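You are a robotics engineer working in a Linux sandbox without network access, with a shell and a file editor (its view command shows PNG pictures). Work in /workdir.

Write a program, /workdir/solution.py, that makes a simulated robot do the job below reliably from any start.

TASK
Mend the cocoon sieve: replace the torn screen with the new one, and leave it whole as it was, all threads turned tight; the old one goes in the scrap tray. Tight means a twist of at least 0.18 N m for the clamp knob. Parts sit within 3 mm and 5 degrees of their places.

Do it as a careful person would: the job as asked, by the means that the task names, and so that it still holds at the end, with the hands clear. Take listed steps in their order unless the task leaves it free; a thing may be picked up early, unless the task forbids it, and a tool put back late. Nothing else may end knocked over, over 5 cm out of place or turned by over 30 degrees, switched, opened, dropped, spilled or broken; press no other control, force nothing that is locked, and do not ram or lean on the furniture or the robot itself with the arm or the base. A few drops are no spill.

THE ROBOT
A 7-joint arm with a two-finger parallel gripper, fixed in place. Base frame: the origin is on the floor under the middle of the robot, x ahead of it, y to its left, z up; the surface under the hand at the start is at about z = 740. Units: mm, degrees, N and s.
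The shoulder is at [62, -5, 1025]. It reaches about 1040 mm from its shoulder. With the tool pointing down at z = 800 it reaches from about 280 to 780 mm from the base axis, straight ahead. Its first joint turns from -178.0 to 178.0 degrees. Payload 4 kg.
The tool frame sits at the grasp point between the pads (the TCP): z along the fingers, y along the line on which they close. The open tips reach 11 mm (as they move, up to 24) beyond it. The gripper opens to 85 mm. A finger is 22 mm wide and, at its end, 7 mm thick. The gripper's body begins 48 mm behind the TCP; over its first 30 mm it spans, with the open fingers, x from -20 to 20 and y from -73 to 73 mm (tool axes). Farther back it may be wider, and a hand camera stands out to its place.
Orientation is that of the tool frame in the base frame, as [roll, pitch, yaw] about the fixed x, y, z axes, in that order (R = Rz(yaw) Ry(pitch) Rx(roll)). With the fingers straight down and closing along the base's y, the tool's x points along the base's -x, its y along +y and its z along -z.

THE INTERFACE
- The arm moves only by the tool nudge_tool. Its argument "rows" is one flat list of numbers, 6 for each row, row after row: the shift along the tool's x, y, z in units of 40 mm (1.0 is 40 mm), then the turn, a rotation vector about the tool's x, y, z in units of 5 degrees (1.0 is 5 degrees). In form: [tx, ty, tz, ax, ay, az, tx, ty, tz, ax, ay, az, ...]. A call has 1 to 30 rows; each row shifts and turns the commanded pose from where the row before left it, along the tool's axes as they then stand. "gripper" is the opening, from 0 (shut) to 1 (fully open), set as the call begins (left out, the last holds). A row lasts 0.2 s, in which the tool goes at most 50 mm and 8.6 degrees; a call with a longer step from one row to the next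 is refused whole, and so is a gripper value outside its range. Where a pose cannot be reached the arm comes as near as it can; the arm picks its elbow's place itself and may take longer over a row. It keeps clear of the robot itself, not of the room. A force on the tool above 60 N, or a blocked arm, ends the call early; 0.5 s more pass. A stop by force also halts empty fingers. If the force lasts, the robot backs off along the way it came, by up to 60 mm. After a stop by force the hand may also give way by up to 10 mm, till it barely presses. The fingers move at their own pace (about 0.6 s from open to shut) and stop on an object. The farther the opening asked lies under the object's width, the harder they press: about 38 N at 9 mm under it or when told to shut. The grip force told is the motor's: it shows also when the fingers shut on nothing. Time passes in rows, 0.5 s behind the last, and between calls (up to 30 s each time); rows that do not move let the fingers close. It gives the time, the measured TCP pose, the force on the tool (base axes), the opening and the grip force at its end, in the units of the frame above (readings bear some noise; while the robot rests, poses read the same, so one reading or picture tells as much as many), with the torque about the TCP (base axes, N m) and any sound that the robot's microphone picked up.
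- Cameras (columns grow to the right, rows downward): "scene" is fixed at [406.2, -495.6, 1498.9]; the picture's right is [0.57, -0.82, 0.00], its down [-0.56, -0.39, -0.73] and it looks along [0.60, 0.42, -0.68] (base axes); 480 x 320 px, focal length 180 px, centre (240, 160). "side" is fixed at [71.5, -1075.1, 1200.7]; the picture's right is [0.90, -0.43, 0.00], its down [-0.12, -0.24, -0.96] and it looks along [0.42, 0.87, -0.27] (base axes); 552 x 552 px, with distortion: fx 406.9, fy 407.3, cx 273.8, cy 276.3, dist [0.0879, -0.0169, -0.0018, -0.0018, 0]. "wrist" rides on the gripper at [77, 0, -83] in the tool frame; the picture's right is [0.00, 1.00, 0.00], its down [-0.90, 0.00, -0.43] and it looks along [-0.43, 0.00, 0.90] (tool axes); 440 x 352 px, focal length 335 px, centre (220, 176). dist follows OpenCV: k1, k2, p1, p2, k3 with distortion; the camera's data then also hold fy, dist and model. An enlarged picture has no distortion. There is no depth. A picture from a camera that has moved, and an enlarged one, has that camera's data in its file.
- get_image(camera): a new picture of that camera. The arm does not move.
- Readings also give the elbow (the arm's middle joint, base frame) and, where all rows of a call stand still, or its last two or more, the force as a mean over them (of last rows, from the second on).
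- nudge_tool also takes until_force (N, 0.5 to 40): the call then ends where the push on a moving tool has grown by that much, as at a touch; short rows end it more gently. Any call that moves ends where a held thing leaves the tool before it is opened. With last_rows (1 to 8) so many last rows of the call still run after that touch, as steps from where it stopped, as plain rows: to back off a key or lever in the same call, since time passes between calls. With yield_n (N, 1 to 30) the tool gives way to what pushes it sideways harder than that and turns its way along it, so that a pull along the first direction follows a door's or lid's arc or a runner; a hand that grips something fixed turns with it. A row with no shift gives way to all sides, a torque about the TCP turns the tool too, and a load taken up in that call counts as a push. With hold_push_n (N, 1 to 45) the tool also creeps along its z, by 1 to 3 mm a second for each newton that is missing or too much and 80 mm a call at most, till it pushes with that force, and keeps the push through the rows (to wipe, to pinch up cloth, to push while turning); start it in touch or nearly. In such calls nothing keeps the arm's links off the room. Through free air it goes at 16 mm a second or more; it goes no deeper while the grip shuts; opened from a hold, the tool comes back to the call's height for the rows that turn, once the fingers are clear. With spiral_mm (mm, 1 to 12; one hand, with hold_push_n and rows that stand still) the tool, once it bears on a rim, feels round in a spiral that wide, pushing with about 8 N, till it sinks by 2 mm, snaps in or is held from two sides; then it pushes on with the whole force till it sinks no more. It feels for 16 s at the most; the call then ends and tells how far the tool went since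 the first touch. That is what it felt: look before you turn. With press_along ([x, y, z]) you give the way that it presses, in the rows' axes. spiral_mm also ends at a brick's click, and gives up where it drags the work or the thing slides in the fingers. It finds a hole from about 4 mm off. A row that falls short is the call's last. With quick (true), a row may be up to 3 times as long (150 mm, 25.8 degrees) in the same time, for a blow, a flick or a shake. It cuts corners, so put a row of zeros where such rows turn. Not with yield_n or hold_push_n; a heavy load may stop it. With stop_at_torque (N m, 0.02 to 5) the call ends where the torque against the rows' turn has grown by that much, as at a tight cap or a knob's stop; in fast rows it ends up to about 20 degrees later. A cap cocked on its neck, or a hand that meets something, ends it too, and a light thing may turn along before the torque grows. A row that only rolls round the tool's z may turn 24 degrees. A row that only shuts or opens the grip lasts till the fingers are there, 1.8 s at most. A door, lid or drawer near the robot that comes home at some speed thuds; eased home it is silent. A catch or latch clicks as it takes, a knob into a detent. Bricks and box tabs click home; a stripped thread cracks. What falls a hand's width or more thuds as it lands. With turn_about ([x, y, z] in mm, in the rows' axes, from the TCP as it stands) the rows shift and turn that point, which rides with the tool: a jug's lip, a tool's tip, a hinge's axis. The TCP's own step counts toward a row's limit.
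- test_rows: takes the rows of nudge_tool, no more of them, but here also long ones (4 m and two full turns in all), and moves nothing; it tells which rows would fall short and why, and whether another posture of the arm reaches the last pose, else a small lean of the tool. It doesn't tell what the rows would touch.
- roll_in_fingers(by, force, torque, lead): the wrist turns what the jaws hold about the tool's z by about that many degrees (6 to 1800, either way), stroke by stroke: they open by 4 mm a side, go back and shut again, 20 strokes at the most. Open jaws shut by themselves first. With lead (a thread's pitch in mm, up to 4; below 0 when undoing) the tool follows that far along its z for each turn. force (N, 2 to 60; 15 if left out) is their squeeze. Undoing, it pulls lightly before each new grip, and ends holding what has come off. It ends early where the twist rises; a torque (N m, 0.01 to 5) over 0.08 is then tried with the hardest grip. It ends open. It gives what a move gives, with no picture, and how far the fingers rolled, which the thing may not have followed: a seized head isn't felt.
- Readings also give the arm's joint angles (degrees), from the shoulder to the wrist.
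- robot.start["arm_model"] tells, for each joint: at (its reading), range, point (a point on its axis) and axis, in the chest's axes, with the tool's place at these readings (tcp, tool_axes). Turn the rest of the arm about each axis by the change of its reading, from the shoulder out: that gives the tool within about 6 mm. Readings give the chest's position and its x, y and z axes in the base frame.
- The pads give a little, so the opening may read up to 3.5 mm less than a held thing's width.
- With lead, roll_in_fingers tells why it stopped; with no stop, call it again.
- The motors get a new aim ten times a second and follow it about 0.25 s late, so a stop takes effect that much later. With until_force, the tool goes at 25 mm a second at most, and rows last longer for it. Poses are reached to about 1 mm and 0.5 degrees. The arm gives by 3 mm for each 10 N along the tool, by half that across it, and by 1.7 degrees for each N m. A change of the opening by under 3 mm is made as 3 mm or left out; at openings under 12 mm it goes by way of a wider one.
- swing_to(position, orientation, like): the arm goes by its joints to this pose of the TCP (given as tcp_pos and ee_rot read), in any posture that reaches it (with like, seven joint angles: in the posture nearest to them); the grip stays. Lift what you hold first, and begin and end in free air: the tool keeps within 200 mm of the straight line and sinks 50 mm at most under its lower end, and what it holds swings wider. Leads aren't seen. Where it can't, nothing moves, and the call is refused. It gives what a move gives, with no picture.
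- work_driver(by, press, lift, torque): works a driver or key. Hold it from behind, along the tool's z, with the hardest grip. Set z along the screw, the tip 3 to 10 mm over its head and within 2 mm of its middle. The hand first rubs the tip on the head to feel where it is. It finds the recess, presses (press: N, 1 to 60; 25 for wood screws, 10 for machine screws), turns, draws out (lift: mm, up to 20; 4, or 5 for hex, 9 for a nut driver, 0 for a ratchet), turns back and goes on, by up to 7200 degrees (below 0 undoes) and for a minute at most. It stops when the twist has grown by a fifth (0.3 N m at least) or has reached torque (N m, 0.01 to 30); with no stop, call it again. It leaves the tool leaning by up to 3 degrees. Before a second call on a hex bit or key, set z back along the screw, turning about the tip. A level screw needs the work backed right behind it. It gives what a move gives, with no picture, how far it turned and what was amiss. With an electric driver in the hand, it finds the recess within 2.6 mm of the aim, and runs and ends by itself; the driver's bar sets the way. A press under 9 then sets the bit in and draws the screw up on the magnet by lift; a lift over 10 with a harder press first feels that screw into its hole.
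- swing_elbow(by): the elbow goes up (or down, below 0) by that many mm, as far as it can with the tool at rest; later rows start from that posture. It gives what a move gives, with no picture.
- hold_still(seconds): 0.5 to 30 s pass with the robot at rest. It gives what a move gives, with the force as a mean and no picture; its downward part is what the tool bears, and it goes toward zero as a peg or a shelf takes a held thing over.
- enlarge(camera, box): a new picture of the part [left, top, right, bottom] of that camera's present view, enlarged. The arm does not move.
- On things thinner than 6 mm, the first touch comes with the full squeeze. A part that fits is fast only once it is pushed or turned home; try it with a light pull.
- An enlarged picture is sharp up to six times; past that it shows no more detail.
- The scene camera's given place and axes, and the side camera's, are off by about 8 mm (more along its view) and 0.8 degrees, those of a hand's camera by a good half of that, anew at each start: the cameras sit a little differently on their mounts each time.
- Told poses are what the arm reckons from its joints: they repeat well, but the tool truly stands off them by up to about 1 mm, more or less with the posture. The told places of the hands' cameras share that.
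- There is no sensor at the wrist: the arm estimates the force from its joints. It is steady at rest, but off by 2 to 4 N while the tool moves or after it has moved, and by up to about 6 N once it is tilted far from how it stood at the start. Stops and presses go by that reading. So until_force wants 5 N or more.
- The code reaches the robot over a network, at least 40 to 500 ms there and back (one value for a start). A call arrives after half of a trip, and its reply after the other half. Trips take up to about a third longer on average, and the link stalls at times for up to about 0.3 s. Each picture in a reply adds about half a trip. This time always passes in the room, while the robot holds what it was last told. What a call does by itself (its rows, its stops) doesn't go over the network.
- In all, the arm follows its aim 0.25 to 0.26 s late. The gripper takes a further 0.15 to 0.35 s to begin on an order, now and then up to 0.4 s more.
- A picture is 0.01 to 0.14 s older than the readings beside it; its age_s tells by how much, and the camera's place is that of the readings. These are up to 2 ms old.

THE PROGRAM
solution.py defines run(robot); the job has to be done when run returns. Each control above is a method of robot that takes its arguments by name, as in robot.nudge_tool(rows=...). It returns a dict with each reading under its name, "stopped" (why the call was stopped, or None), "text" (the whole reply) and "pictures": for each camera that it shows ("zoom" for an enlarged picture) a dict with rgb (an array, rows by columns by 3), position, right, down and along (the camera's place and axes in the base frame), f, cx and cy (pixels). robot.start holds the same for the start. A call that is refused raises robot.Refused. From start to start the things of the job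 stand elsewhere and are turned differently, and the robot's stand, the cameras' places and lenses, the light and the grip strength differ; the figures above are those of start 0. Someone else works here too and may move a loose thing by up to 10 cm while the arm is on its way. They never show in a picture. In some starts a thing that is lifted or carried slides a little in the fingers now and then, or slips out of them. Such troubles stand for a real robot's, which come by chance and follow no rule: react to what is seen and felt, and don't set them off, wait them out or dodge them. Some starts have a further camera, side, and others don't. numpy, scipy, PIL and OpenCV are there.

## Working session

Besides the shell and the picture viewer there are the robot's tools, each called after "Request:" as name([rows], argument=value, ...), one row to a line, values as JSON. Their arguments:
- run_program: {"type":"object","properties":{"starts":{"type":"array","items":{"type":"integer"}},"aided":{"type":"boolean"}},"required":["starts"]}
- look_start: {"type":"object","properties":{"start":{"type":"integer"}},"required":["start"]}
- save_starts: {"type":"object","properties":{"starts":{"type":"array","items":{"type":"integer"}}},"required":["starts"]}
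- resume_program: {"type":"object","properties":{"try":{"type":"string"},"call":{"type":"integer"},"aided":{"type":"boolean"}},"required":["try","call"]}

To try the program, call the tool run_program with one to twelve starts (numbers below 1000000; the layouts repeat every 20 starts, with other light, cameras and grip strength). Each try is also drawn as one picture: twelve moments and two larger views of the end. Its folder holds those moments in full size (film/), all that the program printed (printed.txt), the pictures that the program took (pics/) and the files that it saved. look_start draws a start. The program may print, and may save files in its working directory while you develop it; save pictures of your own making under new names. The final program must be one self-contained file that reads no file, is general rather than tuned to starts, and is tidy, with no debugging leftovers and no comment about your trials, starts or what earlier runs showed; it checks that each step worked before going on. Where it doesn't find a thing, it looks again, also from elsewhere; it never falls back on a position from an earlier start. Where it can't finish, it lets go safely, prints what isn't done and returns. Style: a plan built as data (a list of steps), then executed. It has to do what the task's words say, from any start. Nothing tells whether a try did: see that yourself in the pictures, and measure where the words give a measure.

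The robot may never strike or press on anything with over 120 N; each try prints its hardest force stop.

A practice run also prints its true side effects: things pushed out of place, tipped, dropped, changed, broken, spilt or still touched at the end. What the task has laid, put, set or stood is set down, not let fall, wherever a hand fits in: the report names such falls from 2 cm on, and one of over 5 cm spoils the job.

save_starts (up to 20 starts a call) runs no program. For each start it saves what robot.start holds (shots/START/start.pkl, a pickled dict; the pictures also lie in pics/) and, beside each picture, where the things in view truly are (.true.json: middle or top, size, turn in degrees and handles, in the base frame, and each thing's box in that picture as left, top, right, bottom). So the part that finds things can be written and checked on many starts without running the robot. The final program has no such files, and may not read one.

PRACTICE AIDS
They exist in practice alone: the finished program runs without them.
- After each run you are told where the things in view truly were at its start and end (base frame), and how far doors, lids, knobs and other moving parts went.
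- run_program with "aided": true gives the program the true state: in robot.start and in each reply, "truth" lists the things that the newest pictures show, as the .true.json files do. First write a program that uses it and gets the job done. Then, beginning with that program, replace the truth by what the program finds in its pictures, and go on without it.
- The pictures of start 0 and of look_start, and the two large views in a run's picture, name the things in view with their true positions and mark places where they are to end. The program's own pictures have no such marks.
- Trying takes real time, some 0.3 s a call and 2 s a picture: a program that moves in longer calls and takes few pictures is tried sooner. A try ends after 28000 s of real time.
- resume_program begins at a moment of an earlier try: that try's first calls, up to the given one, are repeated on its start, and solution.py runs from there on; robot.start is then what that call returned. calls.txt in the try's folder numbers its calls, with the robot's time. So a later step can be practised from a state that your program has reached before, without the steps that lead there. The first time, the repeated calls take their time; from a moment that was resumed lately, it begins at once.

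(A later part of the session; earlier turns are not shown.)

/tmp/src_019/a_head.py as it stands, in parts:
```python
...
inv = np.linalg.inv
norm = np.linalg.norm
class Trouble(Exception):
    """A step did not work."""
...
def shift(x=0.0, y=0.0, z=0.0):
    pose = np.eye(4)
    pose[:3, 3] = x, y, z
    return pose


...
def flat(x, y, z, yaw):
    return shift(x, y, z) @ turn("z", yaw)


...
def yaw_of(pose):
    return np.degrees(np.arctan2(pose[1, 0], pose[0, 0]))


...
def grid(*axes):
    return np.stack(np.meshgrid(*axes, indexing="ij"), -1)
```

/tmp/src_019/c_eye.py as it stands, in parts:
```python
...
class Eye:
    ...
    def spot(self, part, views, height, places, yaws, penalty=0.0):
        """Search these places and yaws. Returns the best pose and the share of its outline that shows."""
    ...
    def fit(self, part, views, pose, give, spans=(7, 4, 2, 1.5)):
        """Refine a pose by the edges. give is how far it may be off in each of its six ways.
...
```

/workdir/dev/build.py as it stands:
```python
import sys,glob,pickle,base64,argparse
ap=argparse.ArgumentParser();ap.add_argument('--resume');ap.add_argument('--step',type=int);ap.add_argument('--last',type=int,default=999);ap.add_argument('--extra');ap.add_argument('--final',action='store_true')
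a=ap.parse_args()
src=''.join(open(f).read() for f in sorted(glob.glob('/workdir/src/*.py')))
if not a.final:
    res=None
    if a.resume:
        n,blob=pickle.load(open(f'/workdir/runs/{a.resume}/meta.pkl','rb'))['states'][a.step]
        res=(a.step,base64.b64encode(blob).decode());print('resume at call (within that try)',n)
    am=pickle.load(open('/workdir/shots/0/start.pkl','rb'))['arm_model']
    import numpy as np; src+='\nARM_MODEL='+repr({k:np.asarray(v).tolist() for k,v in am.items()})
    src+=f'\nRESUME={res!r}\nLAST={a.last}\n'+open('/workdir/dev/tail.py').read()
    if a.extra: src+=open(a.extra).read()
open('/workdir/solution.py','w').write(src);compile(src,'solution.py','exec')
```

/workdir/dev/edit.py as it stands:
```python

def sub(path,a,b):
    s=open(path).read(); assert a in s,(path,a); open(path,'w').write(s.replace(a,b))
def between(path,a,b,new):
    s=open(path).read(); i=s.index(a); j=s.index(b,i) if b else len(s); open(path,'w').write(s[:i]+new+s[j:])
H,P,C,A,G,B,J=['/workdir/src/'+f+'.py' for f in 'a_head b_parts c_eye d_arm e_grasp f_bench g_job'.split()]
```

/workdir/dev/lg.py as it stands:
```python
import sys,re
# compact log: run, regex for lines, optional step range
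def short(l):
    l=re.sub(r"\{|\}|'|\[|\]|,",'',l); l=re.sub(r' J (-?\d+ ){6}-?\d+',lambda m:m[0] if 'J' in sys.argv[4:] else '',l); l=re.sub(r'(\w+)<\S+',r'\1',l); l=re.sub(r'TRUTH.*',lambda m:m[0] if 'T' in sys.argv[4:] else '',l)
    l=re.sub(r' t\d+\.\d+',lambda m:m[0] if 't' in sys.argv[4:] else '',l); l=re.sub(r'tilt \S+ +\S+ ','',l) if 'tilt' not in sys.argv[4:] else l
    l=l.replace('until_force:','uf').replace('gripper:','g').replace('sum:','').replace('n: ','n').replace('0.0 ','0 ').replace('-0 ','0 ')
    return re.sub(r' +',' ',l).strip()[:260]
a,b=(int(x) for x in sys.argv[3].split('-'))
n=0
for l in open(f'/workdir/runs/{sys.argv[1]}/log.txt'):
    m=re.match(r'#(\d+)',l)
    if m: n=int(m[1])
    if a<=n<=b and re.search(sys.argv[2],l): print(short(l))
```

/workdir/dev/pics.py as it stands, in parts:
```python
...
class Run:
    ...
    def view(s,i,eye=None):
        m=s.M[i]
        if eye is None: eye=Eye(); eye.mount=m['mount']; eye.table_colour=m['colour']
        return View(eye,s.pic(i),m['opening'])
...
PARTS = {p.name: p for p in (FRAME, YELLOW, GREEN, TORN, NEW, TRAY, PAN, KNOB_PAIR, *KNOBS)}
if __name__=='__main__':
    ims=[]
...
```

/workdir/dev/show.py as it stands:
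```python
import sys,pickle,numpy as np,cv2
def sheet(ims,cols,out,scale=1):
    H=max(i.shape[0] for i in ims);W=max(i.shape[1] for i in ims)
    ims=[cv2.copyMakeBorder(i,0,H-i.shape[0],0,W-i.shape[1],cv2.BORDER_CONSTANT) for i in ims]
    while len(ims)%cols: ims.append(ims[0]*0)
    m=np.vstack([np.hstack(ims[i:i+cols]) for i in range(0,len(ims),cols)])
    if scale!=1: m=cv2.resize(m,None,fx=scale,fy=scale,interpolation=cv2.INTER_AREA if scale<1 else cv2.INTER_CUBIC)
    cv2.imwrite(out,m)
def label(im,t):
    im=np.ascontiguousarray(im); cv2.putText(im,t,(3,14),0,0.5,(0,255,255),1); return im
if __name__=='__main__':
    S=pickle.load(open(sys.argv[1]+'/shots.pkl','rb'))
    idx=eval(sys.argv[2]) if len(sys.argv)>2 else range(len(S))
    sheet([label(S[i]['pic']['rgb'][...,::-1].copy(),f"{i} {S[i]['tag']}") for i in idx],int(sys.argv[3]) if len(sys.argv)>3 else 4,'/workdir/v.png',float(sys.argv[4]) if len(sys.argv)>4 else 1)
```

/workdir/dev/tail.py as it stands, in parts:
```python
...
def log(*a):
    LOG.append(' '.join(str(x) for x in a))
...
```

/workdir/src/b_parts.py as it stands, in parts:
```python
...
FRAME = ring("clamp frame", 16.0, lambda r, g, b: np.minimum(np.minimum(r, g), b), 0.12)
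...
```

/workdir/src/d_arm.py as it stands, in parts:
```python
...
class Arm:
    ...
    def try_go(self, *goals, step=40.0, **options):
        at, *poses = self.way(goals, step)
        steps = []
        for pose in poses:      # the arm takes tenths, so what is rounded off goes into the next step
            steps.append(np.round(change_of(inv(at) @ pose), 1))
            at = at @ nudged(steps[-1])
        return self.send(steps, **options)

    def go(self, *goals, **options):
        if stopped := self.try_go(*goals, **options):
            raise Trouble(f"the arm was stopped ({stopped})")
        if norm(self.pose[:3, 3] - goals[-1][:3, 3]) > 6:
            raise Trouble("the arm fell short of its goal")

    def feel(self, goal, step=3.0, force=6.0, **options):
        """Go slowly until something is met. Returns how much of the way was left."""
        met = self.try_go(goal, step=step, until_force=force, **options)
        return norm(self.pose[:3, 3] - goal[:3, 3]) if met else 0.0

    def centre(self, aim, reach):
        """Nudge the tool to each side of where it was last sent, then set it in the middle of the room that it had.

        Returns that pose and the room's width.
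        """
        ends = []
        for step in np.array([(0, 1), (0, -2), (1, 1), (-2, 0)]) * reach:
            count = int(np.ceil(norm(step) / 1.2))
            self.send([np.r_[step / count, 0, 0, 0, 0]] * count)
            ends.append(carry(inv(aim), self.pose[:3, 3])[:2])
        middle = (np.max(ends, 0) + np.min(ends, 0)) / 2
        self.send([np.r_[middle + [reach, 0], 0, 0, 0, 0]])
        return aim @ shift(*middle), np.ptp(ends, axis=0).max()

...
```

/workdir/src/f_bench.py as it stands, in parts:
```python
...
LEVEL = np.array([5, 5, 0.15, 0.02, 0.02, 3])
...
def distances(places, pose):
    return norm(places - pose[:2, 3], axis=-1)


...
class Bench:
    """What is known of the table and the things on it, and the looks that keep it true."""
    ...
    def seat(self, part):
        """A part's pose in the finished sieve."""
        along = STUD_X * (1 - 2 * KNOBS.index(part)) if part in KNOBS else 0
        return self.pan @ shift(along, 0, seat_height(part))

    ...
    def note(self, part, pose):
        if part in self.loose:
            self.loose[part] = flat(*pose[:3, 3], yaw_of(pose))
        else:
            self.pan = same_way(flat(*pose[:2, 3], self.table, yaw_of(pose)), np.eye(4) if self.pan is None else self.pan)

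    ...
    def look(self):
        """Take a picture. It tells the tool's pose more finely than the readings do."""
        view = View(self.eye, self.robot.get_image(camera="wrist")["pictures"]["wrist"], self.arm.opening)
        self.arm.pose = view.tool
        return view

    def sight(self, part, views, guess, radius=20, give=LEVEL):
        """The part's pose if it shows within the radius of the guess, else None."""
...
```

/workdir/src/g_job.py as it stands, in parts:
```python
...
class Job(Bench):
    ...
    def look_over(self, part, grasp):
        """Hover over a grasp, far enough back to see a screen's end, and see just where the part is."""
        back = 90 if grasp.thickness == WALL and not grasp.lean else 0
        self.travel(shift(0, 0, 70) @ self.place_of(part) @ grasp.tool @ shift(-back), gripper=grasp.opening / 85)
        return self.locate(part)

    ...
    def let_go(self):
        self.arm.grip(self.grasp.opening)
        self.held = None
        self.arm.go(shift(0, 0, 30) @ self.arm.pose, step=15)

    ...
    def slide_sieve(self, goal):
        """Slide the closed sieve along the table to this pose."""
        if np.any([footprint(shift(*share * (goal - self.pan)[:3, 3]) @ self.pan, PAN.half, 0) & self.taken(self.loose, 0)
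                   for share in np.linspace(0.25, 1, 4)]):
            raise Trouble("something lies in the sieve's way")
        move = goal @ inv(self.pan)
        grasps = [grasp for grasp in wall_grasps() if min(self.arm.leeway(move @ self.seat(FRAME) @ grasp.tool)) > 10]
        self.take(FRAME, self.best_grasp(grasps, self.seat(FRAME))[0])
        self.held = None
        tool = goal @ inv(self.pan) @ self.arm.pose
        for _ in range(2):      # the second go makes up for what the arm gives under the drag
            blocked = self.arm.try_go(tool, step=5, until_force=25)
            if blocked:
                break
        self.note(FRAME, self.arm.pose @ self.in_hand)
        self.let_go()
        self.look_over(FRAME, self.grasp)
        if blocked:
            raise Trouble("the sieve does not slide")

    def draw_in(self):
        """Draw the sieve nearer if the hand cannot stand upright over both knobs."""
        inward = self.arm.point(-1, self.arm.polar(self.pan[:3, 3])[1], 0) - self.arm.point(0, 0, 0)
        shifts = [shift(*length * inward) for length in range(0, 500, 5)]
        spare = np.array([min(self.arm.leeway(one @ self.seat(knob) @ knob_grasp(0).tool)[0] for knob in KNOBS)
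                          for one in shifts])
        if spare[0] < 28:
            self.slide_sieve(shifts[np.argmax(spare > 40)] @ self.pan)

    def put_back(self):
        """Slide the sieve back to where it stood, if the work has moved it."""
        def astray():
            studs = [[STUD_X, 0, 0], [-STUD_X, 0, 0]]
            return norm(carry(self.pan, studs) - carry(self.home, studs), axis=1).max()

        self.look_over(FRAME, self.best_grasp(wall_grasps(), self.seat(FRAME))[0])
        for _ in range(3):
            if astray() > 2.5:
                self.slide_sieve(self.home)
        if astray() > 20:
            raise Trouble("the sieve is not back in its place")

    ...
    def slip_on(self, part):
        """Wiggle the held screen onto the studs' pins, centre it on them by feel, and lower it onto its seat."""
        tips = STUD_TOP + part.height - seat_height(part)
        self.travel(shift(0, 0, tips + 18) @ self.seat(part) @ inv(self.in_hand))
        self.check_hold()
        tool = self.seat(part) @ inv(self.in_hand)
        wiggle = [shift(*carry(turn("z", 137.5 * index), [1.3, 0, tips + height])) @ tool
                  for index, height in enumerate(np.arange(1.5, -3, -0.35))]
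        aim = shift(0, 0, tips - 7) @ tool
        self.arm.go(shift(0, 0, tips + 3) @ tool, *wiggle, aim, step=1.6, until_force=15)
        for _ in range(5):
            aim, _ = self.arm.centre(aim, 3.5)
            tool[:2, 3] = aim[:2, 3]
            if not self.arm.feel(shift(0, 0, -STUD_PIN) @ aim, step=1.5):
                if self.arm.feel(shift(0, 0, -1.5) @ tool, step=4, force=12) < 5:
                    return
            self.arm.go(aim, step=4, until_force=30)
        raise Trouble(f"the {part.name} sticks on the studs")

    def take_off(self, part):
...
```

```bash
cd /workdir; cat > dev/tr.py <<'E'
import sys,glob,re,subprocess
# the lines before each trouble
k=int(sys.argv[2]) if len(sys.argv)>2 else 4
src=open('/workdir/dev/lg.py').read(); argv=sys.argv; sys.argv=[0,0,0,0,'J']; exec(src[:src.index('a,b=')])
for run in sorted(glob.glob(f'/workdir/runs/{argv[1]}*')):
    L=open(run+'/log.txt').read().split('\n')
    for i,l in enumerate(L):
        if 'TROUBLE' in l:
            print('--',run[-12:],l[13:])
            for x in L[max(0,i-k):i]: print('   ',re.sub(r'the force on the tool changed.*','',short(x))[:200])
E
python3 dev/tr.py 025 3
```

```text
-- /025_start62 the arm fell short of its goal
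    #322 slide_sieve uf 25 n2 -5.1 1.6 0 0.4 -0.3 -0.1 546.2 -217.9 877.1 -179.7 -0.4 16.5 F 6.7 6.1 0.8 M 0.28 -0.39 0.28 w 8.1 J -26 39 -2 83 1 58 40
    #323 let_go g 24 n1 0 0 0 0 0 0 546.2 -217.8 877.1 -179.7 -0.4 16.5 F 0.3 -0.3 0.7 M 0.08 -0.05 -0.01 w 24.0 J -26 39 -2 83 1 58 40
    #324 let_go n2 0.2 -0.2 -30 0 0 0 541.8 -223.7 907.5 -179.7 0.1 16.0 F 0.7 -0.4 -0.2 M 0.06 0.12 -0.17 w 24.0 J -26 37 -2 80 1 63 40
-- /025_start62 the arm fell short of its goal
    #351 slide_sieve uf 25 n1 -1.8 2.7 0.1 -0.1 0 1.0 546.9 -218.2 877.1 180 -0.2 15.9 F 3.0 8.1 1.8 M 0.05 0.05 0.15 w 8.1 J -25 39 -1 83 0 58 40
    #352 let_go g 24 n1 0 0 0 0 0 0 547.1 -218.3 877.1 180 -0.3 15.9 F 0.1 0.1 1.5 M -0.05 -0.05 -0.11 w 24.0 J -25 39 -1 83 0 58 40
    #353 let_go n2 0.2 0 -30 0 0 0 544.4 -224.6 907.3 179.5 -0.3 14.7 F 0.3 0.6 -0.1 M 0.08 0.35 -0.03 w 24.0 J -25 37 0 81 0 62 39
-- /025_start62 the arm fell short of its goal
    #380 slide_sieve uf 25 n1 -2.4 2.0 0 0 0 0.4 547.4 -218.3 876.4 -180 0 16.1 F 4.9 6.2 1.0 M -0.3 0.11 0.08 w 8.1 J -25 39 -1 82 1 58 40
    #381 let_go g 24 n1 0 0 0 0 0 0 547.4 -218.3 876.4 -180 0 16.1 F -0.4 0.3 1.0 M -0.22 -0.02 0.03 w 24.0 J -25 39 -1 82 1 58 40
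    #382 let_go n2 0 0 -30 0 0 0 544.4 -223.7 906.2 -179.9 0.1 15.3 F 0 -0.8 -0.2 M 0.28 0.12 0.04 w 24.0 J -26 37 -1 80 1 63 40
-- /025_start62 the arm fell short of its goal
    #420 slide_sieve uf 25 n1 -2.4 2.0 0 -0.1 0 0.3 547.5 -218.7 878.2 -179.8 0.1 16.2 F 3.7 7.9 1.3 M 0.08 0.21 0.14 w 8.1 J -26 39 -2 82 1 59 39
    #421 let_go g 24 n1 0 0 0 0 0 0 547.4 -218.4 877.9 -179.9 0.1 16.2 F 0.4 -0.3 0.9 M -0.03 0.13 0.07 w 24.0 J -26 39 -2 82 2 59 39
    #422 let_go n2 -0.1 -0.1 -30 0 0 0 543.9 -224.1 907.3 179.6 0 15.7 F 0.1 -0.2 -0.2 M -0.08 -0.01 -0.04 w 24.0 J -26 37 -2 80 2 62 39
-- /025_start62 gave up at step 17
    #422 let_go n2 -0.1 -0.1 -30 0 0 0 543.9 -224.1 907.3 179.6 0 15.7 F 0.1 -0.2 -0.2 M -0.08 -0.01 -0.04 w 24.0 J -26 37 -2 80 2 62 39
    !!!! TROUBLE the arm fell short of its goal
    #423 stand_clear n3 0 0.8 -117.9 0 0 0 543.8 -225.0 1025.9 179.6 0 15.7 F -0.5 -0.7 -0.1 M 0.14 -0.05 -0.05 w 24.0 J -26 32 -2 67 1 81 40
-- /025_start71 the arm fell short of its goal
    #365 slide_sieve uf 25 n2 4.2 5.7 -0.7 -0.6 0.7 -0.8 711.5 -245.1 876.0 -179.5 0.3 -3.3 F -6.9 6.9 0 M 0.13 0.19 -0.6 w 8.5 J -20 66 4 26 -4 89 18
    #366 let_go g 24 n1 0 0 0 0 0 0 712.0 -245.4 876.0 -179.6 0.2 -3.2 F 0.9 -1.3 0.1 M -0.08 -0.16 0.03 w 24.1 J -20 66 4 26 -4 88 19
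    #367 let_go n2 -0.1 -0.2 -30 0 0 0 714.0 -252.3 906.9 179.7 -0.7 -2.4 F 0.5 -0.2 -0.3 M -0.09 -0.13 0.05 w 24.1 J -20 66 4 21 -4 92 20
-- /025_start76 the arm fell short of its goal
    err 0.05 -0.21 6.24 0.15 0.17 -0.05
    #256 let_go g 24 n1 0 0 0 0 0 0 652.2 -82.0 882.5 -179.8 0.2 -15.2 F -1.1 1.4 1.2 M -0.22 -0.25 0.02 w 24.1 J -12 48 -8 65 6 68 -11
    #257 let_go n2 -0.1 -0.1 -30 0 0 0 652.0 -81.9 905.6 -179.9 -0.3 -15.2 F -0.1 1.2 0.4 M -0.07 -0.01 -0.06 w 24.1 J -12 46 -8 64 6 70 -11
-- /025_start76 the arm fell short of its goal
    #344 slide_sieve uf 25 n2 4.7 2.6 -0.2 -0.1 0.4 -0.8 694.3 -88.1 876.4 -179.9 0.4 -13.8 F -8.8 5.1 2.5 M 0.04 0.42 -0.59 w 8.3 J -6 54 6 52 -6 75 -3
    #345 let_go g 24 n1 0 0 0 0 0 0 694.4 -88.0 876.4 -179.9 0.3 -13.8 F -0.9 1.0 1.8 M -0.27 -0.11 -0.08 w 24.1 J -6 54 6 52 -6 74 -3
    #346 let_go n2 -0.2 -0.1 -30 0 0 0 697.8 -93.1 908.1 179.9 -0.4 -12.8 F -1.2 2.8 0.8 M -0.48 -0.21 0.08 w 24.1 J -6 52 6 49 -5 78 -2
-- /025_start79 the green screen does not lift
    #132 close_on uf 6.0 n7 -1.2 0.8 19.9 0.1 -0.1 0.3 417.2 1.0 838.6 -180 0.1 46.1 F 0.8 0.6 -0.3 M -0.05 0.09 0.03 w 24.0 J -3 25 -4 120 3 35 43
    #133 close_on g 0 n1 0 0 0 0 0 0 417.1 1.0 838.6 -180 0.1 46.1 F 0 -0.2 -0.2 M -0.01 -0.18 -0.02 w 8.0 J -3 25 -4 120 3 35 43
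    #134 lift uf 8 n16 -0.1 0 -80 0 0 0 418.0 0.6 870.2 -180 0 46.1 F 0.1 -0.1 -0.7 M -0.12 0.03 -0.15 w 0 J -4 21 -5 118 3 41 43 STOP stopped in row 7: the held thing left the tool; the commanded pose is
-- /025_start80 the clamp frame sticks on the studs
    err -0.15 0.54 7.08 -0.31 -0.06 0.14
    #275 slip_on uf 30 n4 -0.2 0.6 -15.4 0.3 0.1 0.1 364.0 97.3 896.1 -179.7 -0.2 29.6 F 2.7 4.5 -3.1 M 0.04 0.48 -0.27 w 8.2 J 15 14 -3 122 0 44 12
    err 0.05 -0.46 -1.32 0.36 -0.02 -0.16
-- /025_start80 the second clamp knob has slid in the fingers
    #368 pic72 look
    fit second clamp knob 294.47 0.62 907.97 yaw 60.06 q 0.01
    fit second clamp knob 291.33 -5.15 908.34 yaw 60.06 q 0.52
```

```bash
cd /workdir && for s in 79 76 71 62 68 80; do echo $s; grep -E "centre \[|==== step 1[1-6]" runs/025_start$s/log.txt | sed -E 's/==== step ([0-9]+).*/|/; s/ +centre//; s/res.*//; s/play/p/' | tr '\n' ' ' | sed 's/  */ /g'; echo; done
```

```text
79
| [ 0.6 -0.1] p 2.9 | [ 1.2 -1.28] p 2.8 | [ 0.15 -0.48] p 2.9 | [ 0.29 -1. ] p 2.6 | [0.02 0.04] p 0.1 | [0.15 0.11] p 2.1 
76
| [-0.61 0.7 ] p 3.0 | [-0.4 0.38] p 3.2 | [-0.98 -0.22] p 2.8 | [-1.01 0.63] p 2.5 | [-0.63 -0.08] p 2.0 | [0.23 0.64] p 1.5 
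71
| [0.44 1.58] p 2.7 [-0.14 -0.27] p 3.6 | [0.35 0.71] p 3.1 [-0.32 -0.01] p 2.9 | [0.08 0.47] p 3.2 | [-0.64 0.45] p 3.1 | [0.18 0.03] p 1.9 | [0.39 0.48] p 1.3 
62
| [ 0.26 -0.6 ] p 2.8 | [-0.46 -0.86] p 3.4 | [-0.41 -0.71] p 3.1 | [-0.51 -0.7 ] p 2.8 | [0.34 0.44] p 1.8 | [ 0.28 -0.08] p 1.6 
68
| [0.33 0.2 ] p 3.0 | [0.69 0.2 ] p 3.0 | [-0.25 -0.1 ] p 2.9 [-0.32 0. ] p 2.8 | [ 0.49 -0.08] p 3.0 | [ 0.16 -0.25] p 1.4 | [-0.66 0.45] p 1.6 
80
| [-0.19 0.14] p 3.4 [-0.08 -0.11] p 3.1 | [0.14 0.18] p 3.4 | [ 0.01 -0.75] p 2.8 | [ 0.32 -0. ] p 2.8 [0.04 0.04] p 2.7 [-0.2 -0.29] p 2.5 [0.11 0.68] p 3.4 [-0.16 -0.01] p 2.8 [ 0.79 -0.31] p 3.1 | [-0.53 -0.1 ] p 1.8 | [-0.12 -0.09] p 2.0 
```

```bash
cd /workdir && python3 dev/lg.py 025_start76 "^#|slid|centre|fit" 244-259 T | cut -c1-215 | sed 's/STOP stopped in row/STOP/; s/the force on the tool changed.*//'; echo;  python3 dev/lg.py 025_start80 "uf|until|slid|centre|fit|TRUTH" 232-276 T | cut -c1-215 | sed 's/STOP stopped in row/STOP/; s/the force on the tool changed.*//'
```

```text
#244 pic53 look TRUTH clamp frame 594.0 -248.0 924.0 165.0 0
fit yellow screen 622.04 -125.84 850.37 yaw -15.18 q 0.92
#245 travel n5 -5.4 -124.7 20.4 0.1 -0.1 0.2 654.0 -81.1 926.1 -179.8 -0.3 -15.2 F 0.2 1.6 0.7 M -0.3 0.01 0.03 w 7.9
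#246 pic54 look TRUTH clamp frame 622.0 -126.0 905.0 165.0 1
fit clamp frame 622.31 -125.28 913.11 yaw -15.19 tilt 0.24 -0.25 q 1.00
fit clamp frame 622.32 -125.28 913.11 yaw -15.19 tilt 0.24 -0.25 q 1.00
check_hold slid -0.57 -0.02 -0.82 0. -0. -0.03
#247 slip_on uf 15 n30 -0.2 0.1 20.8 -0.2 -0.3 0 653.1 -81.5 903.6 179.9 0.3 -15.3 F -1.3 -0.1 -1.8 M 0.02 -0.17 0.13 w 7.9
#248 slip_on uf 15 n10 0.1 0.5 5.5 0 0 0 652.5 -81.9 897.6 179.9 0.3 -15.3 F -1.4 -0.1 0.3 M -0.01 -0.21 0.14 w 7.9
#249 slip_on n3 0 3.5 0 0 0 0 652.4 -83.1 898.1 -179.8 0.3 -15.3 F -0.6 3.4 -0.6 M 0 -0.12 -0.1 w 7.9
#250 slip_on n6 0 -7.0 0 0 0 0 653.1 -80.8 897.9 179.6 0.3 -15.3 F -3.1 -2.5 -1.0 M -0.14 -0.12 0.05 w 7.9
#251 slip_on n5 3.5 3.5 0 0 0 0 653.5 -81.6 897.1 179.9 0.8 -15.5 F -6.1 1.7 -1.1 M -0.14 -0.01 -0.16 w 7.9
#252 slip_on n6 -7.0 0 0 0 0 0 651.1 -80.9 898.8 180 -0.2 -15.0 F 3.4 0.2 -1.9 M -0.01 -0.31 0.05 w 7.9
#253 slip_on n1 2.5 0.6 0 0 0 0 651.6 -81.8 897.8 179.9 0.3 -15.2 F -0.6 0.6 -0.3 M 0 -0.06 0.04 w 7.9
centre -1.01 0.63 play 2.5 res -0.53 0.16
#254 slip_on uf 6.0 n8 0.6 -0.2 11.0 0.1 0.3 0 651.7 -81.7 887.6 -180 0.4 -15.2 F -1.2 0.8 3.6 M -0.07 -0.02 0.16 w 7.9
#255 slip_on uf 12 n3 0.5 0 11.3 0 0.4 0 652.2 -82.0 882.5 -179.9 0.2 -15.2 F -4.4 2.2 12.8 M -0.19 0.17 0.07 w 7.9
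#256 let_go g 24 n1 0 0 0 0 0 0 652.2 -82.0 882.5 -179.8 0.2 -15.2 F -1.1 1.4 1.2 M -0.22 -0.25 0.02 w 24.1
#257 let_go n2 -0.1 -0.1 -30 0 0 0 652.0 -81.9 905.6 -179.9 -0.3 -15.2 F -0.1 1.2 0.4 M -0.07 -0.01 -0.06 w 24.1
#258 survey n5 0.9 -0.3 -164.5 0 0 0 651.9 -81.6 1070.1 -179.8 -0.3 -15.3 F 0.8 1.0 0.6 M -0.15 0.15 -0.08 w 24.1
#259 survey swing_to position485.9808461177439 -58.75423037438103 1220.1 orientation180 -17 -7.839882889271119 like: -7.839882889271119 5 0 72 0 86 0 486.2 -58.5 1220.6 -179.8 -16.8 -7.8 F 1.3 1.1 1.5 M -0.02 0.25 -

#232 pic48 look TRUTH clamp frame 443.0 -61.0 925.0 -150 1
fit clamp frame 442.39 -61.16 933.23 yaw 29.93 q 1.00
fit clamp frame 442.41 -61.21 933.15 yaw 29.95 q 1.00
check_hold slid 0.42 0.02 -0.06 -0. 0. 0.07
fit yellow screen 373.76 45.09 849.74 yaw 29.95 q 0.95
#235 pic50 look TRUTH clamp frame 373.0 45.0 903.0 -150 0
fit clamp frame 372.52 44.26 911.24 yaw 30.27 tilt 0.18 -0.04 q 1.00
fit clamp frame 372.52 44.26 911.24 yaw 30.27 tilt 0.18 -0.04 q 1.00
check_hold slid 0.49 -0.02 0.22 -0. 0.01 0.19
#236 slip_on uf 15 n30 1.0 -1.0 19.3 -0.2 0 0.3 363.9 99.3 904.0 179.8 0.2 29.7 F 2.5 0.1 -0.5 M 0.23 0.42 -0.01 w 8.2
#237 slip_on uf 15 n9 0.8 1.0 5.3 0 0 0 364.8 98.9 898.0 179.8 0.2 29.7 F 1.3 0.6 1.8 M 0.14 0.22 0.02 w 8.2
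centre 0.32 -0. play 2.8 res 0.5 0.11
#243 slip_on uf 6.0 n9 -0.5 -0.1 12.6 0.2 0.3 0.1 364.8 98.5 890.3 179.6 -0.2 29.7 F 1.5 0.4 -0.9 M 0.05 0.3 0 w 8.2 STOP 9: 
#244 slip_on uf 30 n2 -0.9 -0.2 -7.1 0.4 -0.2 -0.1 363.6 98.1 898.1 -179.6 0.1 29.6 F 4.2 2.2 -1.2 M -0.15 0.65 -0.09 w 8.2
centre 0.04 0.04 play 2.7 res -0.73 -0.27
#250 slip_on uf 6.0 n9 0.7 0.3 12.5 -0.4 0.1 -0.1 364.4 98.5 890.8 -179.7 -0.1 29.6 F 3.0 1.5 -1.1 M -0.17 0.58 0.1 w 8.2 STOP 8: 
#251 slip_on uf 30 n2 -0.5 0 -6.6 -0.3 -0.1 -0.2 363.3 98.3 897.4 179.9 0 30.1 F 2.1 1.3 -0.5 M 0 0.37 -0.18 w 8.2
centre -0.2 -0.29 play 2.5 res -0.72 0.14
#257 slip_on uf 6.0 n8 0.7 -0.1 11.6 0.1 0.1 0.2 364.2 98.8 887.8 179.4 0.7 29.9 F 4.5 1.0 2.8 M -0.29 0.97 0 w 8.2
#258 slip_on uf 12 n4 -0.6 0 12.9 0.6 0.7 0.1 363.6 98.6 881.2 179.8 -0.4 29.9 F 2.4 0.2 -0.3 M 0.04 0.23 -0.03 w 8.2 STOP 4: 
#259 slip_on uf 30 n5 0 0.3 -16.2 0.2 -0.4 0.1 363.8 98.9 897.2 -179.5 -0.1 29.9 F 1.6 1.1 -1.2 M -0.06 0.32 -0.22 w 8.2
centre 0.11 0.68 play 3.4 res -0.27 -0.11
#265 slip_on uf 6.0 n8 0.2 0.2 11.7 -0.6 -0.2 -0.2 364.1 97.7 885.5 -179.8 0 29.7 F 3.2 3.9 1.7 M -0.08 0.62 -0.11 w 8.2
#266 slip_on uf 12 n3 0.1 -0.1 10.6 -0.2 0 -0.1 363.9 98.2 881.5 179.2 0.1 29.8 F 1.8 1.2 2.3 M -0.13 0.26 0.06 w 8.2 STOP 3: 
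#267 slip_on uf 30 n4 0 0.5 -15.9 0.8 0.1 0 364.4 97.2 896.5 -179.3 -0.3 29.5 F 2.1 1.6 -1.6 M 0.1 0.45 -0.27 w 8.2
centre -0.16 -0.01 play 2.8 res -0.81 0.3
#273 slip_on uf 6.0 n9 0.8 -0.2 12.1 -0.8 -0.4 0 365.0 98.2 884.6 179.8 0.3 29.7 F 1.5 0.1 -1.2 M 0.13 0.33 -0.04 w 8.2
#274 slip_on uf 12 n3 -1.1 -0.2 9.7 0.2 0.3 -0.1 363.8 98.3 882.0 179.7 0.1 29.9 F 3.7 0.3 -0.3 M -0.15 0.58 0.05 w 8.2 STOP 3: 
#275 slip_on uf 30 n4 -0.2 0.6 -15.4 0.3 0.1 0.1 364.0 97.3 896.1 -179.7 -0.2 29.6 F 2.7 4.5 -3.1 M 0.04 0.48 -0.27 w 8.2
```

```bash
cd /workdir && python3 dev/lg.py 025_start80 "" 222-231 T | cut -c1-200 | grep -E "close_on|lift"; python3 dev/lg.py 025_start80 "" 276-284 T | cut -c1-200; for s in 79 76 71 62 68 80; do grep -A1 -E "slip_on.*'until_force': 12" runs/025_start$s/log.txt | grep -o -E "F \[.*\] M|STOP|err.*\] \[" | tr '\n' ' ' | sed 's/  */ /g'; echo; done
```

```text
#227 close_on n5 90.5 1.1 50.4 0 0.1 0.1 525.0 306.4 786.7 179.9 0 29.8 F 1.9 -0.5 1.2 M 0 0.14 0.1 w 24.2
#228 close_on uf 6.0 n7 -1.3 0.1 19.8 0.1 0 0.2 523.4 305.9 767.0 179.9 -0.2 29.8 F 0.6 0.2 -0.2 M 0.14 0.07 0.19 w 24.2
#229 close_on g 0 n1 0 0 0 0 0 0 523.2 305.7 767.1 179.9 -0.2 29.3 F 1.7 0.9 1.7 M -0.24 0.59 0.15 w 8.2
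#230 lift uf 8 n6 0.1 0.1 -30 0 0 0 523.8 305.9 798.1 179.9 -0.3 29.3 F 1.6 1.9 -0.9 M -0.2 0.15 -0.12 w 8.2
#276 free_hand g 0 n1 0 0 0 0 0 0 364.0 97.0 896.6 -179.7 -0.2 29.5 F 2.1 3.9 -2.2 M 0.07 0.5 -0.29 w 8.2
#277 free_hand uf 20 n10 0.2 -0.3 -48.2 0 0 0 364.3 97.3 944.8 -179.8 -0.1 29.9 F 2.5 1.7 -0.7 M 0.03 0.4 -0.17 w 8.2
#278 travel n11 241.7 -100.5 133.8 -0.2 -0.1 0 524.7 304.6 810.6 -179.8 -0.2 29.9 F 2.6 -0.9 -0.9 M 0.19 0.45 0.11 w 8.2
#279 set_down uf 6.0 n9 -0.7 -0.7 41.2 -0.2 -0.2 0 523.9 304.7 771.5 179.8 0.1 29.9 F 1.9 2.2 1.3 M -0.16 0.06 0.14 w 8.2
#280 set_down uf 5 n7 0 -0.3 6.6 0.2 0.1 0 523.7 304.7 771.2 179.9 -0.1 29.9 F 2.5 2.3 0.3 M -0.11 0.16 -0.01 w 8.2 STOP stopped in row 4: the force on the tool changed by as much as was asked; the co
#281 let_go g 24 n1 0 0 0 0 0 0 523.5 304.5 771.0 179.9 0.1 29.9 F 2.1 2.3 -0.7 M -0.16 0.35 -0.02 w 24.2
#282 let_go n2 -0.1 0.1 -30 0 0 0 523.4 304.2 801.1 -179.9 0.3 29.8 F 1.6 1.5 0.6 M -0.1 0.23 -0.08 w 24.2
#283 travel g 24 n10 -89.8 -0.5 -35.2 -0.1 0.3 -0.3 445.6 260.5 836.1 -179.9 0.1 29.8 F 2.9 1.4 0.1 M -0.17 0.61 -0.02 w 24.2
#284 pic51 look TRUTH clamp frame 534.0 252.0 748.0 -150 0
spot clamp frame 534.35 252.35 755.8 yaw 30.09 s 0.39
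fit clamp frame 533.46 251.47 755.93 yaw 29.85 q 1.00
F [-1.1, -0.4, 1.2] M err [ 0.05 -0.51 1.38] [ F [-0.9, 1.2, 7.3] M err [0.46 0.3 3.97] [ F [1.1, 0.3, -0.3] M err [ 0.67 -0.47 1.81] [ F [0.3, 2.1, 2.5] M err [0.76 0.2 1.48] [ 
F [0.2, -0.6, 6.5] M err [-0.03 0.05 1.48] [ F [-0.6, 2.5, 4.3] M err [0.68 0.09 1.42] [ F [-2.2, 0.8, 3.9] M err [0.71 0.17 1.09] [ F [-4.4, 2.2, 12.8] M err [ 0.05 -0.21 6.24] [ 
F [0.1, 0.7, 3.5] M err [ 0. -0.15 1.53] [ F [0.8, 0.6, 7.1] M err [0.77 0.35 1.37] [ F [0.3, 0.3, 1.6] M err [0.21 0.62 0.88] [ F [1.9, 1.0, 3.9] M err [0.07 0.13 1.65] [ 
F [-0.5, -0.1, 1.5] M err [ 0.52 -0.35 1.26] [ F [0.5, -0.9, 5.8] M err [0.54 0.01 1.31] [ F [-0.9, -0.8, 3.6] M err [0.39 0.58 1.44] [ F [1.0, 0.4, 5.4] M err [0.11 0.44 1.68] [ 
F [-0.2, 0.5, 2.6] M err [ 0.53 -0.19 1.1 ] [ F [0.7, 1.4, 1.8] M err [ 0.17 -0.04 1.59] [ F [2.1, 1.4, 3.9] M err [0.18 0.14 1.49] [ F [-1.5, 1.9, 11.1] M err [0.1 0.06 1.06] [ 
F [-0.5, 0.2, 3.9] M err [0.18 0.7 2.11] [ F [1.0, 1.1, 1.4] M err [ 0.47 -0.03 1. ] [ F [1.9, 2.9, 4.3] M err [-0.66 0.22 1.83] [ F [2.4, 0.2, -0.3] M STOP err [-0.06 0.22 6.28] [ F [1.8, 1.2, 2.3] M STOP err [-0.19 0.36 6.58] [ F [3.7, 0.3, -0.3] M STOP err [-0.15 0.54 7.08] [ F [2.0, 2.5, 3.8] M err [ 0.3 -0.16 2.32] [ 
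```

```bash
cd /workdir && cat > /tmp/e.py <<'E'
exec(open('/workdir/dev/edit.py').read())
sub(A,'''    def centre(self''','''    def drag(self, goal):
        """Go against a drag, making up for what the arm gives, and then ease off. Returns whether the way was free."""
        lead = np.eye(4)
        for _ in range(6):
            if self.try_go(goal, step=5, until_force=25):
                return False
            lead = lead @ inv(self.pose) @ goal
            if norm((goal - self.pose)[:3, 3]) < 0.8:
                break
        self.try_go(self.pose @ inv(lead), step=5)
        return True

    def centre(self''')
between(J,'        tool = goal @ inv(self.pan) @ self.arm.pose\n','    def draw_in(','''        free = self.arm.drag(goal @ inv(self.pan) @ self.arm.pose)
        self.note(FRAME, self.arm.pose @ self.in_hand)
        self.let_go()
        self.look_over(FRAME, self.grasp)
        if not free:
            raise Trouble("the sieve does not slide")

''')
sub(J,'if astray() > 2.5:','if astray() > 2:')
sub(J,'self.arm.go(shift(0, 0, 30) @ self.arm.pose, step=15)','self.arm.try_go(shift(0, 0, 30) @ self.arm.pose, step=15)')
sub(J,'''                if self.arm.feel(shift(0, 0, -1.5) @ tool, step=4, force=12) < 5:
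                    return
''','''                self.arm.feel(shift(0, 0, -1.5) @ tool, step=4, force=12)
                high = (self.arm.pose - tool)[2, 3]     # it may be down all the same, if it has shifted in the fingers
                if high < 3 or high < 12 and self.sight(part, [self.look()], self.seat(part), 6) is not None:
                    return
''')
E
python3 /tmp/e.py; cat > /tmp/t4.py <<'E'
# does a close-up tell a seated part from one that hangs high? use held-part pictures with the guess at a wrong height
import sys; sys.argv=sys.argv[:1]
exec(open('/workdir/dev/pics.py').read().replace("__name__=='__main__'","False"))
import os
for run in sorted(os.listdir('runs')):
    if run[:3] not in ('025',): continue
    R=Run(run)
    for i,m in enumerate(R.M):
        if 'check_hold<slip_on' not in m['tag']: continue
        part=PARTS[m['held']]; v=R.view(i); b=Bench.__new__(Bench); b.eye=v.eye
        p,q=v.eye.fit(part,[v],v.tool@m['in_hand'],np.array([4, 0.5, 3, 0.02, 0.1, 0.3]),(4,2,1.5)); p=flat(*p[:3,3],yaw_of(p))
        out=[]
        for dz in (0,1,2,3,5,8):
            g=shift(.7,-.5,-dz)@p
            axis=np.arange(-130,130,2.); pl=grid(g[0,3]+axis,g[1,3]+axis)
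            p0,_=v.eye.spot(part,[v],g[2,3],pl,yaw_of(g)+np.arange(-12,13,3),1.0*(distances(pl,g)>6))
            out.append(v.eye.fit(part,[v],p0,LEVEL)[1])
        print(run,i,part.name[:5],np.array(out))
E
python3 /tmp/t4.py
```

```text
025_start62 37 new s [0.95 0.86 0.7  0.34 0.29 0.39]
025_start62 42 green [1.   0.91 0.83 0.5  0.42 0.31]
025_start62 47 yello [0.96 0.82 0.77 0.64 0.43 0.27]
025_start62 52 clamp [1.   0.95 0.73 0.36 0.23 0.14]
025_start68 37 new s [0.96 0.91 0.85 0.6  0.49 0.34]
025_start68 42 green [1.   0.94 0.59 0.56 0.3  0.44]
025_start68 47 yello [0.97 0.85 0.83 0.53 0.47 0.34]
025_start68 52 clamp [0.96 0.92 0.7  0.44 0.39 0.22]
025_start71 48 new s [0.82 0.64 0.49 0.41 0.37 0.33]
025_start71 53 green [0.96 0.62 0.41 0.39 0.39 0.24]
025_start71 58 yello [1.   0.84 0.41 0.39 0.4  0.31]
025_start71 63 clamp [0.96 0.25 0.24 0.53 0.35 0.46]
025_start76 39 new s [0.98 0.92 0.61 0.61 0.6  0.43]
025_start76 44 green [0.83 0.7  0.6  0.59 0.58 0.42]
025_start76 49 yello [0.91 0.92 0.61 0.59 0.59 0.47]
025_start76 54 clamp [1.   0.9  0.76 0.52 0.3  0.84]
025_start79 47 new s [0.97 0.97 0.9  0.55 0.54 0.39]
025_start79 52 green [0.94 0.88 0.63 0.55 0.54 0.53]
025_start79 57 yello [0.95 0.93 0.53 0.53 0.52 0.34]
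025_start79 62 clamp [0.96 0.92 0.75 0.55 0.43 0.28]
025_start80 35 new s [1.   0.98 0.78 0.44 0.46 0.48]
025_start80 40 green [1.   1.   0.82 0.53 0.48 0.45]
025_start80 45 yello [0.95 0.84 0.85 0.44 0.46 0.45]
025_start80 50 clamp [1.   0.96 0.68 0.55 0.77 0.77]
025_start80 63 clamp [1.   0.95 0.63 0.54 0.29 0.77]
```

```bash
cd /workdir && python3 dev/build.py
```

```text
(no output)
```

Request:
run_program(starts=[81,83,84,85,86,87,89,90], aided=true)

```text
start 81: the program ran to its end; ended at 1409 s after 336 calls; force stops 0; side effects: none; picture: runs/026_start81/film.png
truly, at the start (base frame, mm): sieve pan middle [663.0, -157.0, 809.0], turned 173.0 degrees; new screen middle [738.0, -347.0, 751.0], turned -85.0 degrees; green screen middle [663.0, -157.0, 817.0], turned 173.0 degrees; yellow screen middle [663.0, -157.0, 839.0], turned 173.0 degrees; clamp frame middle [663.0, -157.0, 858.0], turned 173.0 degrees; clamp knob middle [755.0, -169.0, 873.0], turned 173.0 degrees; clamp knob middle [570.0, -145.0, 873.0], turned 173.0 degrees; torn screen middle [663.0, -157.0, 795.0], turned 173.0 degrees; scrap tray top [715.0, 128.0, 744.0], turned -85.0 degrees
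truly, at the end (base frame, mm): sieve pan middle [663.0, -156.0, 809.0], turned 172.0 degrees; new screen middle [663.0, -156.0, 795.0], turned 172.0 degrees; green screen middle [664.0, -156.0, 817.0], turned 172.0 degrees; yellow screen middle [664.0, -156.0, 839.0], turned 172.0 degrees; clamp frame middle [663.0, -155.0, 858.0], turned 172.0 degrees; clamp knob middle [756.0, -169.0, 873.0], turned -164.0 degrees; clamp knob middle [571.0, -143.0, 873.0], turned -131.0 degrees; torn screen middle [715.0, 127.0, 755.0], turned -85.0 degrees; scrap tray top [715.0, 128.0, 744.0], turned -85.0 degrees; scrap tray middle [715.0, 128.0, 757.0], turned -85.0 degrees
DONE

start 83: the program ran to its end; ended at 1563 s after 381 calls; force stops 0; side effects: none; picture: runs/026_start83/film.png
truly, at the start (base frame, mm): sieve pan middle [464.0, -22.0, 809.0], turned -177.0 degrees; new screen middle [698.0, -537.0, 751.0], turned -90.0 degrees; green screen middle [464.0, -22.0, 817.0], turned -177.0 degrees; yellow screen middle [464.0, -22.0, 839.0], turned -177.0 degrees; clamp frame middle [464.0, -22.0, 858.0], turned -177.0 degrees; clamp knob middle [557.0, -17.0, 873.0], turned -177.0 degrees; clamp knob middle [371.0, -27.0, 873.0], turned -177.0 degrees; torn screen middle [464.0, -22.0, 795.0], turned -177.0 degrees; scrap tray top [710.0, -4.0, 744.0], turned -86.0 degrees
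truly, at the end (base frame, mm): sieve pan middle [466.0, -22.0, 809.0], turned -177.0 degrees; new screen middle [465.0, -21.0, 795.0], turned -177.0 degrees; green screen middle [466.0, -21.0, 817.0], turned -177.0 degrees; yellow screen middle [467.0, -21.0, 839.0], turned -177.0 degrees; clamp frame middle [465.0, -22.0, 858.0], turned -176.0 degrees; clamp knob middle [559.0, -16.0, 873.0], turned -144.0 degrees; clamp knob middle [373.0, -27.0, 873.0], turned -79.0 degrees; torn screen middle [709.0, -3.0, 755.0], turned -86.0 degrees; scrap tray top [710.0, -4.0, 744.0], turned -86.0 degrees; scrap tray middle [710.0, -4.0, 757.0], turned -86.0 degrees
Trouble: the fingers met something on the way to the green screen.
DONE

start 84: the program ran to its end; ended at 1415 s after 304 calls; force stops 0; side effects: none; picture: runs/026_start84/film.png
truly, at the start (base frame, mm): sieve pan middle [552.0, 131.0, 809.0], turned 170.0 degrees; new screen middle [739.0, -338.0, 751.0], turned -103.0 degrees; green screen middle [552.0, 131.0, 817.0], turned 170.0 degrees; yellow screen middle [552.0, 131.0, 839.0], turned 170.0 degrees; clamp frame middle [552.0, 131.0, 858.0], turned 170.0 degrees; clamp knob middle [644.0, 116.0, 873.0], turned 170.0 degrees; clamp knob middle [461.0, 147.0, 873.0], turned 170.0 degrees; torn screen middle [552.0, 131.0, 795.0], turned 170.0 degrees; scrap tray top [782.0, 130.0, 744.0], turned -90.0 degrees
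truly, at the end (base frame, mm): sieve pan middle [554.0, 131.0, 809.0], turned 170.0 degrees; new screen middle [553.0, 131.0, 795.0], turned 170.0 degrees; green screen middle [554.0, 131.0, 817.0], turned 170.0 degrees; yellow screen middle [555.0, 132.0, 839.0], turned 169.0 degrees; clamp frame middle [553.0, 131.0, 858.0], turned 170.0 degrees; clamp knob middle [645.0, 114.0, 873.0], turned -116.0 degrees; clamp knob middle [462.0, 148.0, 873.0], turned 69.0 degrees; torn screen middle [781.0, 130.0, 755.0], turned -90.0 degrees; scrap tray top [782.0, 130.0, 744.0], turned -90.0 degrees; scrap tray middle [782.0, 130.0, 757.0], turned -90.0 degrees
DONE

start 85: the program ran to its end; ended at 1411 s after 327 calls; force stops 0; side effects: none; picture: runs/026_start85/film.png
truly, at the start (base frame, mm): sieve pan middle [460.0, -119.0, 809.0], turned -172.0 degrees; new screen middle [693.0, -477.0, 751.0], turned -91.0 degrees; green screen middle [460.0, -119.0, 817.0], turned -172.0 degrees; yellow screen middle [460.0, -119.0, 839.0], turned -172.0 degrees; clamp frame middle [460.0, -119.0, 858.0], turned -172.0 degrees; clamp knob middle [552.0, -107.0, 873.0], turned -172.0 degrees; clamp knob middle [368.0, -132.0, 873.0], turned -172.0 degrees; torn screen middle [460.0, -119.0, 795.0], turned -172.0 degrees; scrap tray top [683.0, -14.0, 744.0], turned -89.0 degrees
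truly, at the end (base frame, mm): sieve pan middle [461.0, -120.0, 809.0], turned -173.0 degrees; new screen middle [461.0, -120.0, 795.0], turned -173.0 degrees; green screen middle [461.0, -120.0, 817.0], turned -173.0 degrees; yellow screen middle [462.0, -120.0, 839.0], turned -174.0 degrees; clamp frame middle [460.0, -119.0, 858.0], turned -173.0 degrees; clamp knob middle [554.0, -109.0, 873.0], turned -121.0 degrees; clamp knob middle [369.0, -131.0, 873.0], turned 72.0 degrees; torn screen middle [684.0, -12.0, 755.0], turned -88.0 degrees; scrap tray top [683.0, -14.0, 744.0], turned -89.0 degrees; scrap tray middle [683.0, -14.0, 757.0], turned -89.0 degrees
DONE

start 86: the program ran to its end; ended at 1421 s after 335 calls; force stops 0; side effects: none; picture: runs/026_start86/film.png
truly, at the start (base frame, mm): sieve pan middle [494.0, -147.0, 809.0], turned -147.0 degrees; new screen middle [768.0, -472.0, 751.0], turned -91.0 degrees; green screen middle [494.0, -147.0, 817.0], turned -147.0 degrees; yellow screen middle [494.0, -147.0, 839.0], turned -147.0 degrees; clamp frame middle [494.0, -147.0, 858.0], turned -147.0 degrees; clamp knob middle [572.0, -97.0, 873.0], turned -147.0 degrees; clamp knob middle [415.0, -198.0, 873.0], turned -147.0 degrees; torn screen middle [494.0, -147.0, 795.0], turned -147.0 degrees; scrap tray top [755.0, 32.0, 744.0], turned -105.0 degrees; scrap tray middle [755.0, 32.0, 757.0], turned -105.0 degrees
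truly, at the end (base frame, mm): sieve pan middle [495.0, -146.0, 809.0], turned -147.0 degrees; new screen middle [494.0, -146.0, 795.0], turned -147.0 degrees; green screen middle [495.0, -146.0, 817.0], turned -147.0 degrees; yellow screen middle [496.0, -146.0, 839.0], turned -147.0 degrees; clamp frame middle [494.0, -146.0, 858.0], turned -147.0 degrees; clamp knob middle [573.0, -96.0, 873.0], turned -78.0 degrees; clamp knob middle [417.0, -197.0, 873.0], turned -93.0 degrees; torn screen middle [754.0, 32.0, 755.0], turned -105.0 degrees; scrap tray top [755.0, 32.0, 744.0], turned -105.0 degrees
DONE

start 87: the program ran to its end; ended at 959 s after 259 calls; force stops 0; side effects: none; picture: runs/026_start87/film.png
truly, at the start (base frame, mm): sieve pan middle [563.0, 51.0, 809.0], turned -171.0 degrees; new screen middle [814.0, -463.0, 751.0], turned -97.0 degrees; green screen middle [563.0, 51.0, 817.0], turned -171.0 degrees; yellow screen middle [563.0, 51.0, 839.0], turned -171.0 degrees; clamp frame middle [563.0, 51.0, 858.0], turned -171.0 degrees; clamp knob middle [655.0, 66.0, 873.0], turned -171.0 degrees; clamp knob middle [471.0, 37.0, 873.0], turned -171.0 degrees; torn screen middle [563.0, 51.0, 795.0], turned -171.0 degrees; scrap tray top [800.0, 102.0, 744.0], turned -86.0 degrees
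truly, at the end (base frame, mm): sieve pan middle [563.0, 51.0, 809.0], turned -171.0 degrees; new screen middle [564.0, 51.0, 795.0], turned -171.0 degrees; green screen middle [564.0, 50.0, 817.0], turned -171.0 degrees; yellow screen middle [487.0, -337.0, 751.0], turned -126.0 degrees; clamp frame middle [546.0, 215.0, 748.0], turned -171.0 degrees; clamp knob middle [713.0, -85.0, 747.0], turned 174.0 degrees; clamp knob middle [390.0, -36.0, 747.0], turned 165.0 degrees; torn screen middle [801.0, 102.0, 755.0], turned -86.0 degrees; scrap tray top [800.0, 102.0, 744.0], turned -86.0 degrees
Trouble: the green screen does not lift.
Trouble: the yellow screen has slid in the fingers.
Trouble: something is in the way of the yellow screen.
Trouble: something is in the way of the yellow screen.
Trouble: something is in the way of the yellow screen.
FAILED Trouble('gave up at step 13')

start 89: the program ran to its end; ended at 1380 s after 405 calls; force stops 0; side effects: none; picture: runs/026_start89/film.png
truly, at the start (base frame, mm): sieve pan middle [438.0, 36.0, 809.0], turned -144.0 degrees; new screen middle [724.0, -408.0, 751.0], turned -93.0 degrees; green screen middle [438.0, 36.0, 817.0], turned -144.0 degrees; yellow screen middle [438.0, 36.0, 839.0], turned -144.0 degrees; clamp frame middle [438.0, 36.0, 858.0], turned -144.0 degrees; clamp knob middle [513.0, 91.0, 873.0], turned -144.0 degrees; clamp knob middle [363.0, -19.0, 873.0], turned -144.0 degrees; torn screen middle [438.0, 36.0, 795.0], turned -144.0 degrees; scrap tray top [710.0, 148.0, 744.0], turned -86.0 degrees
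truly, at the end (base frame, mm): sieve pan middle [448.0, 22.0, 809.0], turned -158.0 degrees; new screen middle [447.0, 21.0, 796.0], turned -158.0 degrees; green screen middle [448.0, 22.0, 818.0], turned -158.0 degrees; yellow screen middle [448.0, 23.0, 840.0], turned -158.0 degrees; clamp frame middle [446.0, 22.0, 859.0], turned -158.0 degrees; clamp knob middle [534.0, 57.0, 873.0], turned -78.0 degrees; clamp knob middle [331.0, -121.0, 747.0], turned -19.0 degrees; torn screen middle [710.0, 148.0, 755.0], turned -86.0 degrees; scrap tray top [710.0, 148.0, 744.0], turned -86.0 degrees
Trouble: the first clamp knob has left the fingers.
Trouble: not found: first clamp knob.
Trouble: not found: first clamp knob.
Trouble: not found: first clamp knob.
FAILED Trouble('gave up at step 15')

start 90: the program ran to its end; ended at 1638 s after 447 calls; force stops 0; side effects: none; picture: runs/026_start90/film.png
truly, at the start (base frame, mm): sieve pan middle [544.0, -287.0, 809.0], turned 135.0 degrees; new screen middle [625.0, -535.0, 751.0], turned -85.0 degrees; green screen middle [544.0, -287.0, 817.0], turned 135.0 degrees; yellow screen middle [544.0, -287.0, 839.0], turned 135.0 degrees; clamp frame middle [544.0, -287.0, 858.0], turned 135.0 degrees; clamp knob middle [609.0, -353.0, 873.0], turned 135.0 degrees; clamp knob middle [478.0, -221.0, 873.0], turned 135.0 degrees; torn screen middle [544.0, -287.0, 795.0], turned 135.0 degrees; scrap tray top [618.0, 53.0, 744.0], turned -100.0 degrees
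truly, at the end (base frame, mm): sieve pan middle [543.0, -287.0, 809.0], turned 136.0 degrees; new screen middle [543.0, -286.0, 795.0], turned 136.0 degrees; green screen middle [543.0, -288.0, 817.0], turned 136.0 degrees; yellow screen middle [544.0, -288.0, 839.0], turned 136.0 degrees; clamp frame middle [543.0, -286.0, 858.0], turned 136.0 degrees; clamp knob middle [610.0, -352.0, 873.0], turned -126.0 degrees; clamp knob middle [477.0, -222.0, 873.0], turned -67.0 degrees; torn screen middle [618.0, 53.0, 755.0], turned -100.0 degrees; scrap tray top [618.0, 53.0, 744.0], turned -100.0 degrees; scrap tray middle [618.0, 53.0, 757.0], turned -100.0 degrees; aerator leaflet middle [889.0, -65.0, 873.0], turned -90.0 degrees
Trouble: the new screen sticks on the studs.
Trouble: the fingers missed the new screen.
DONE
```

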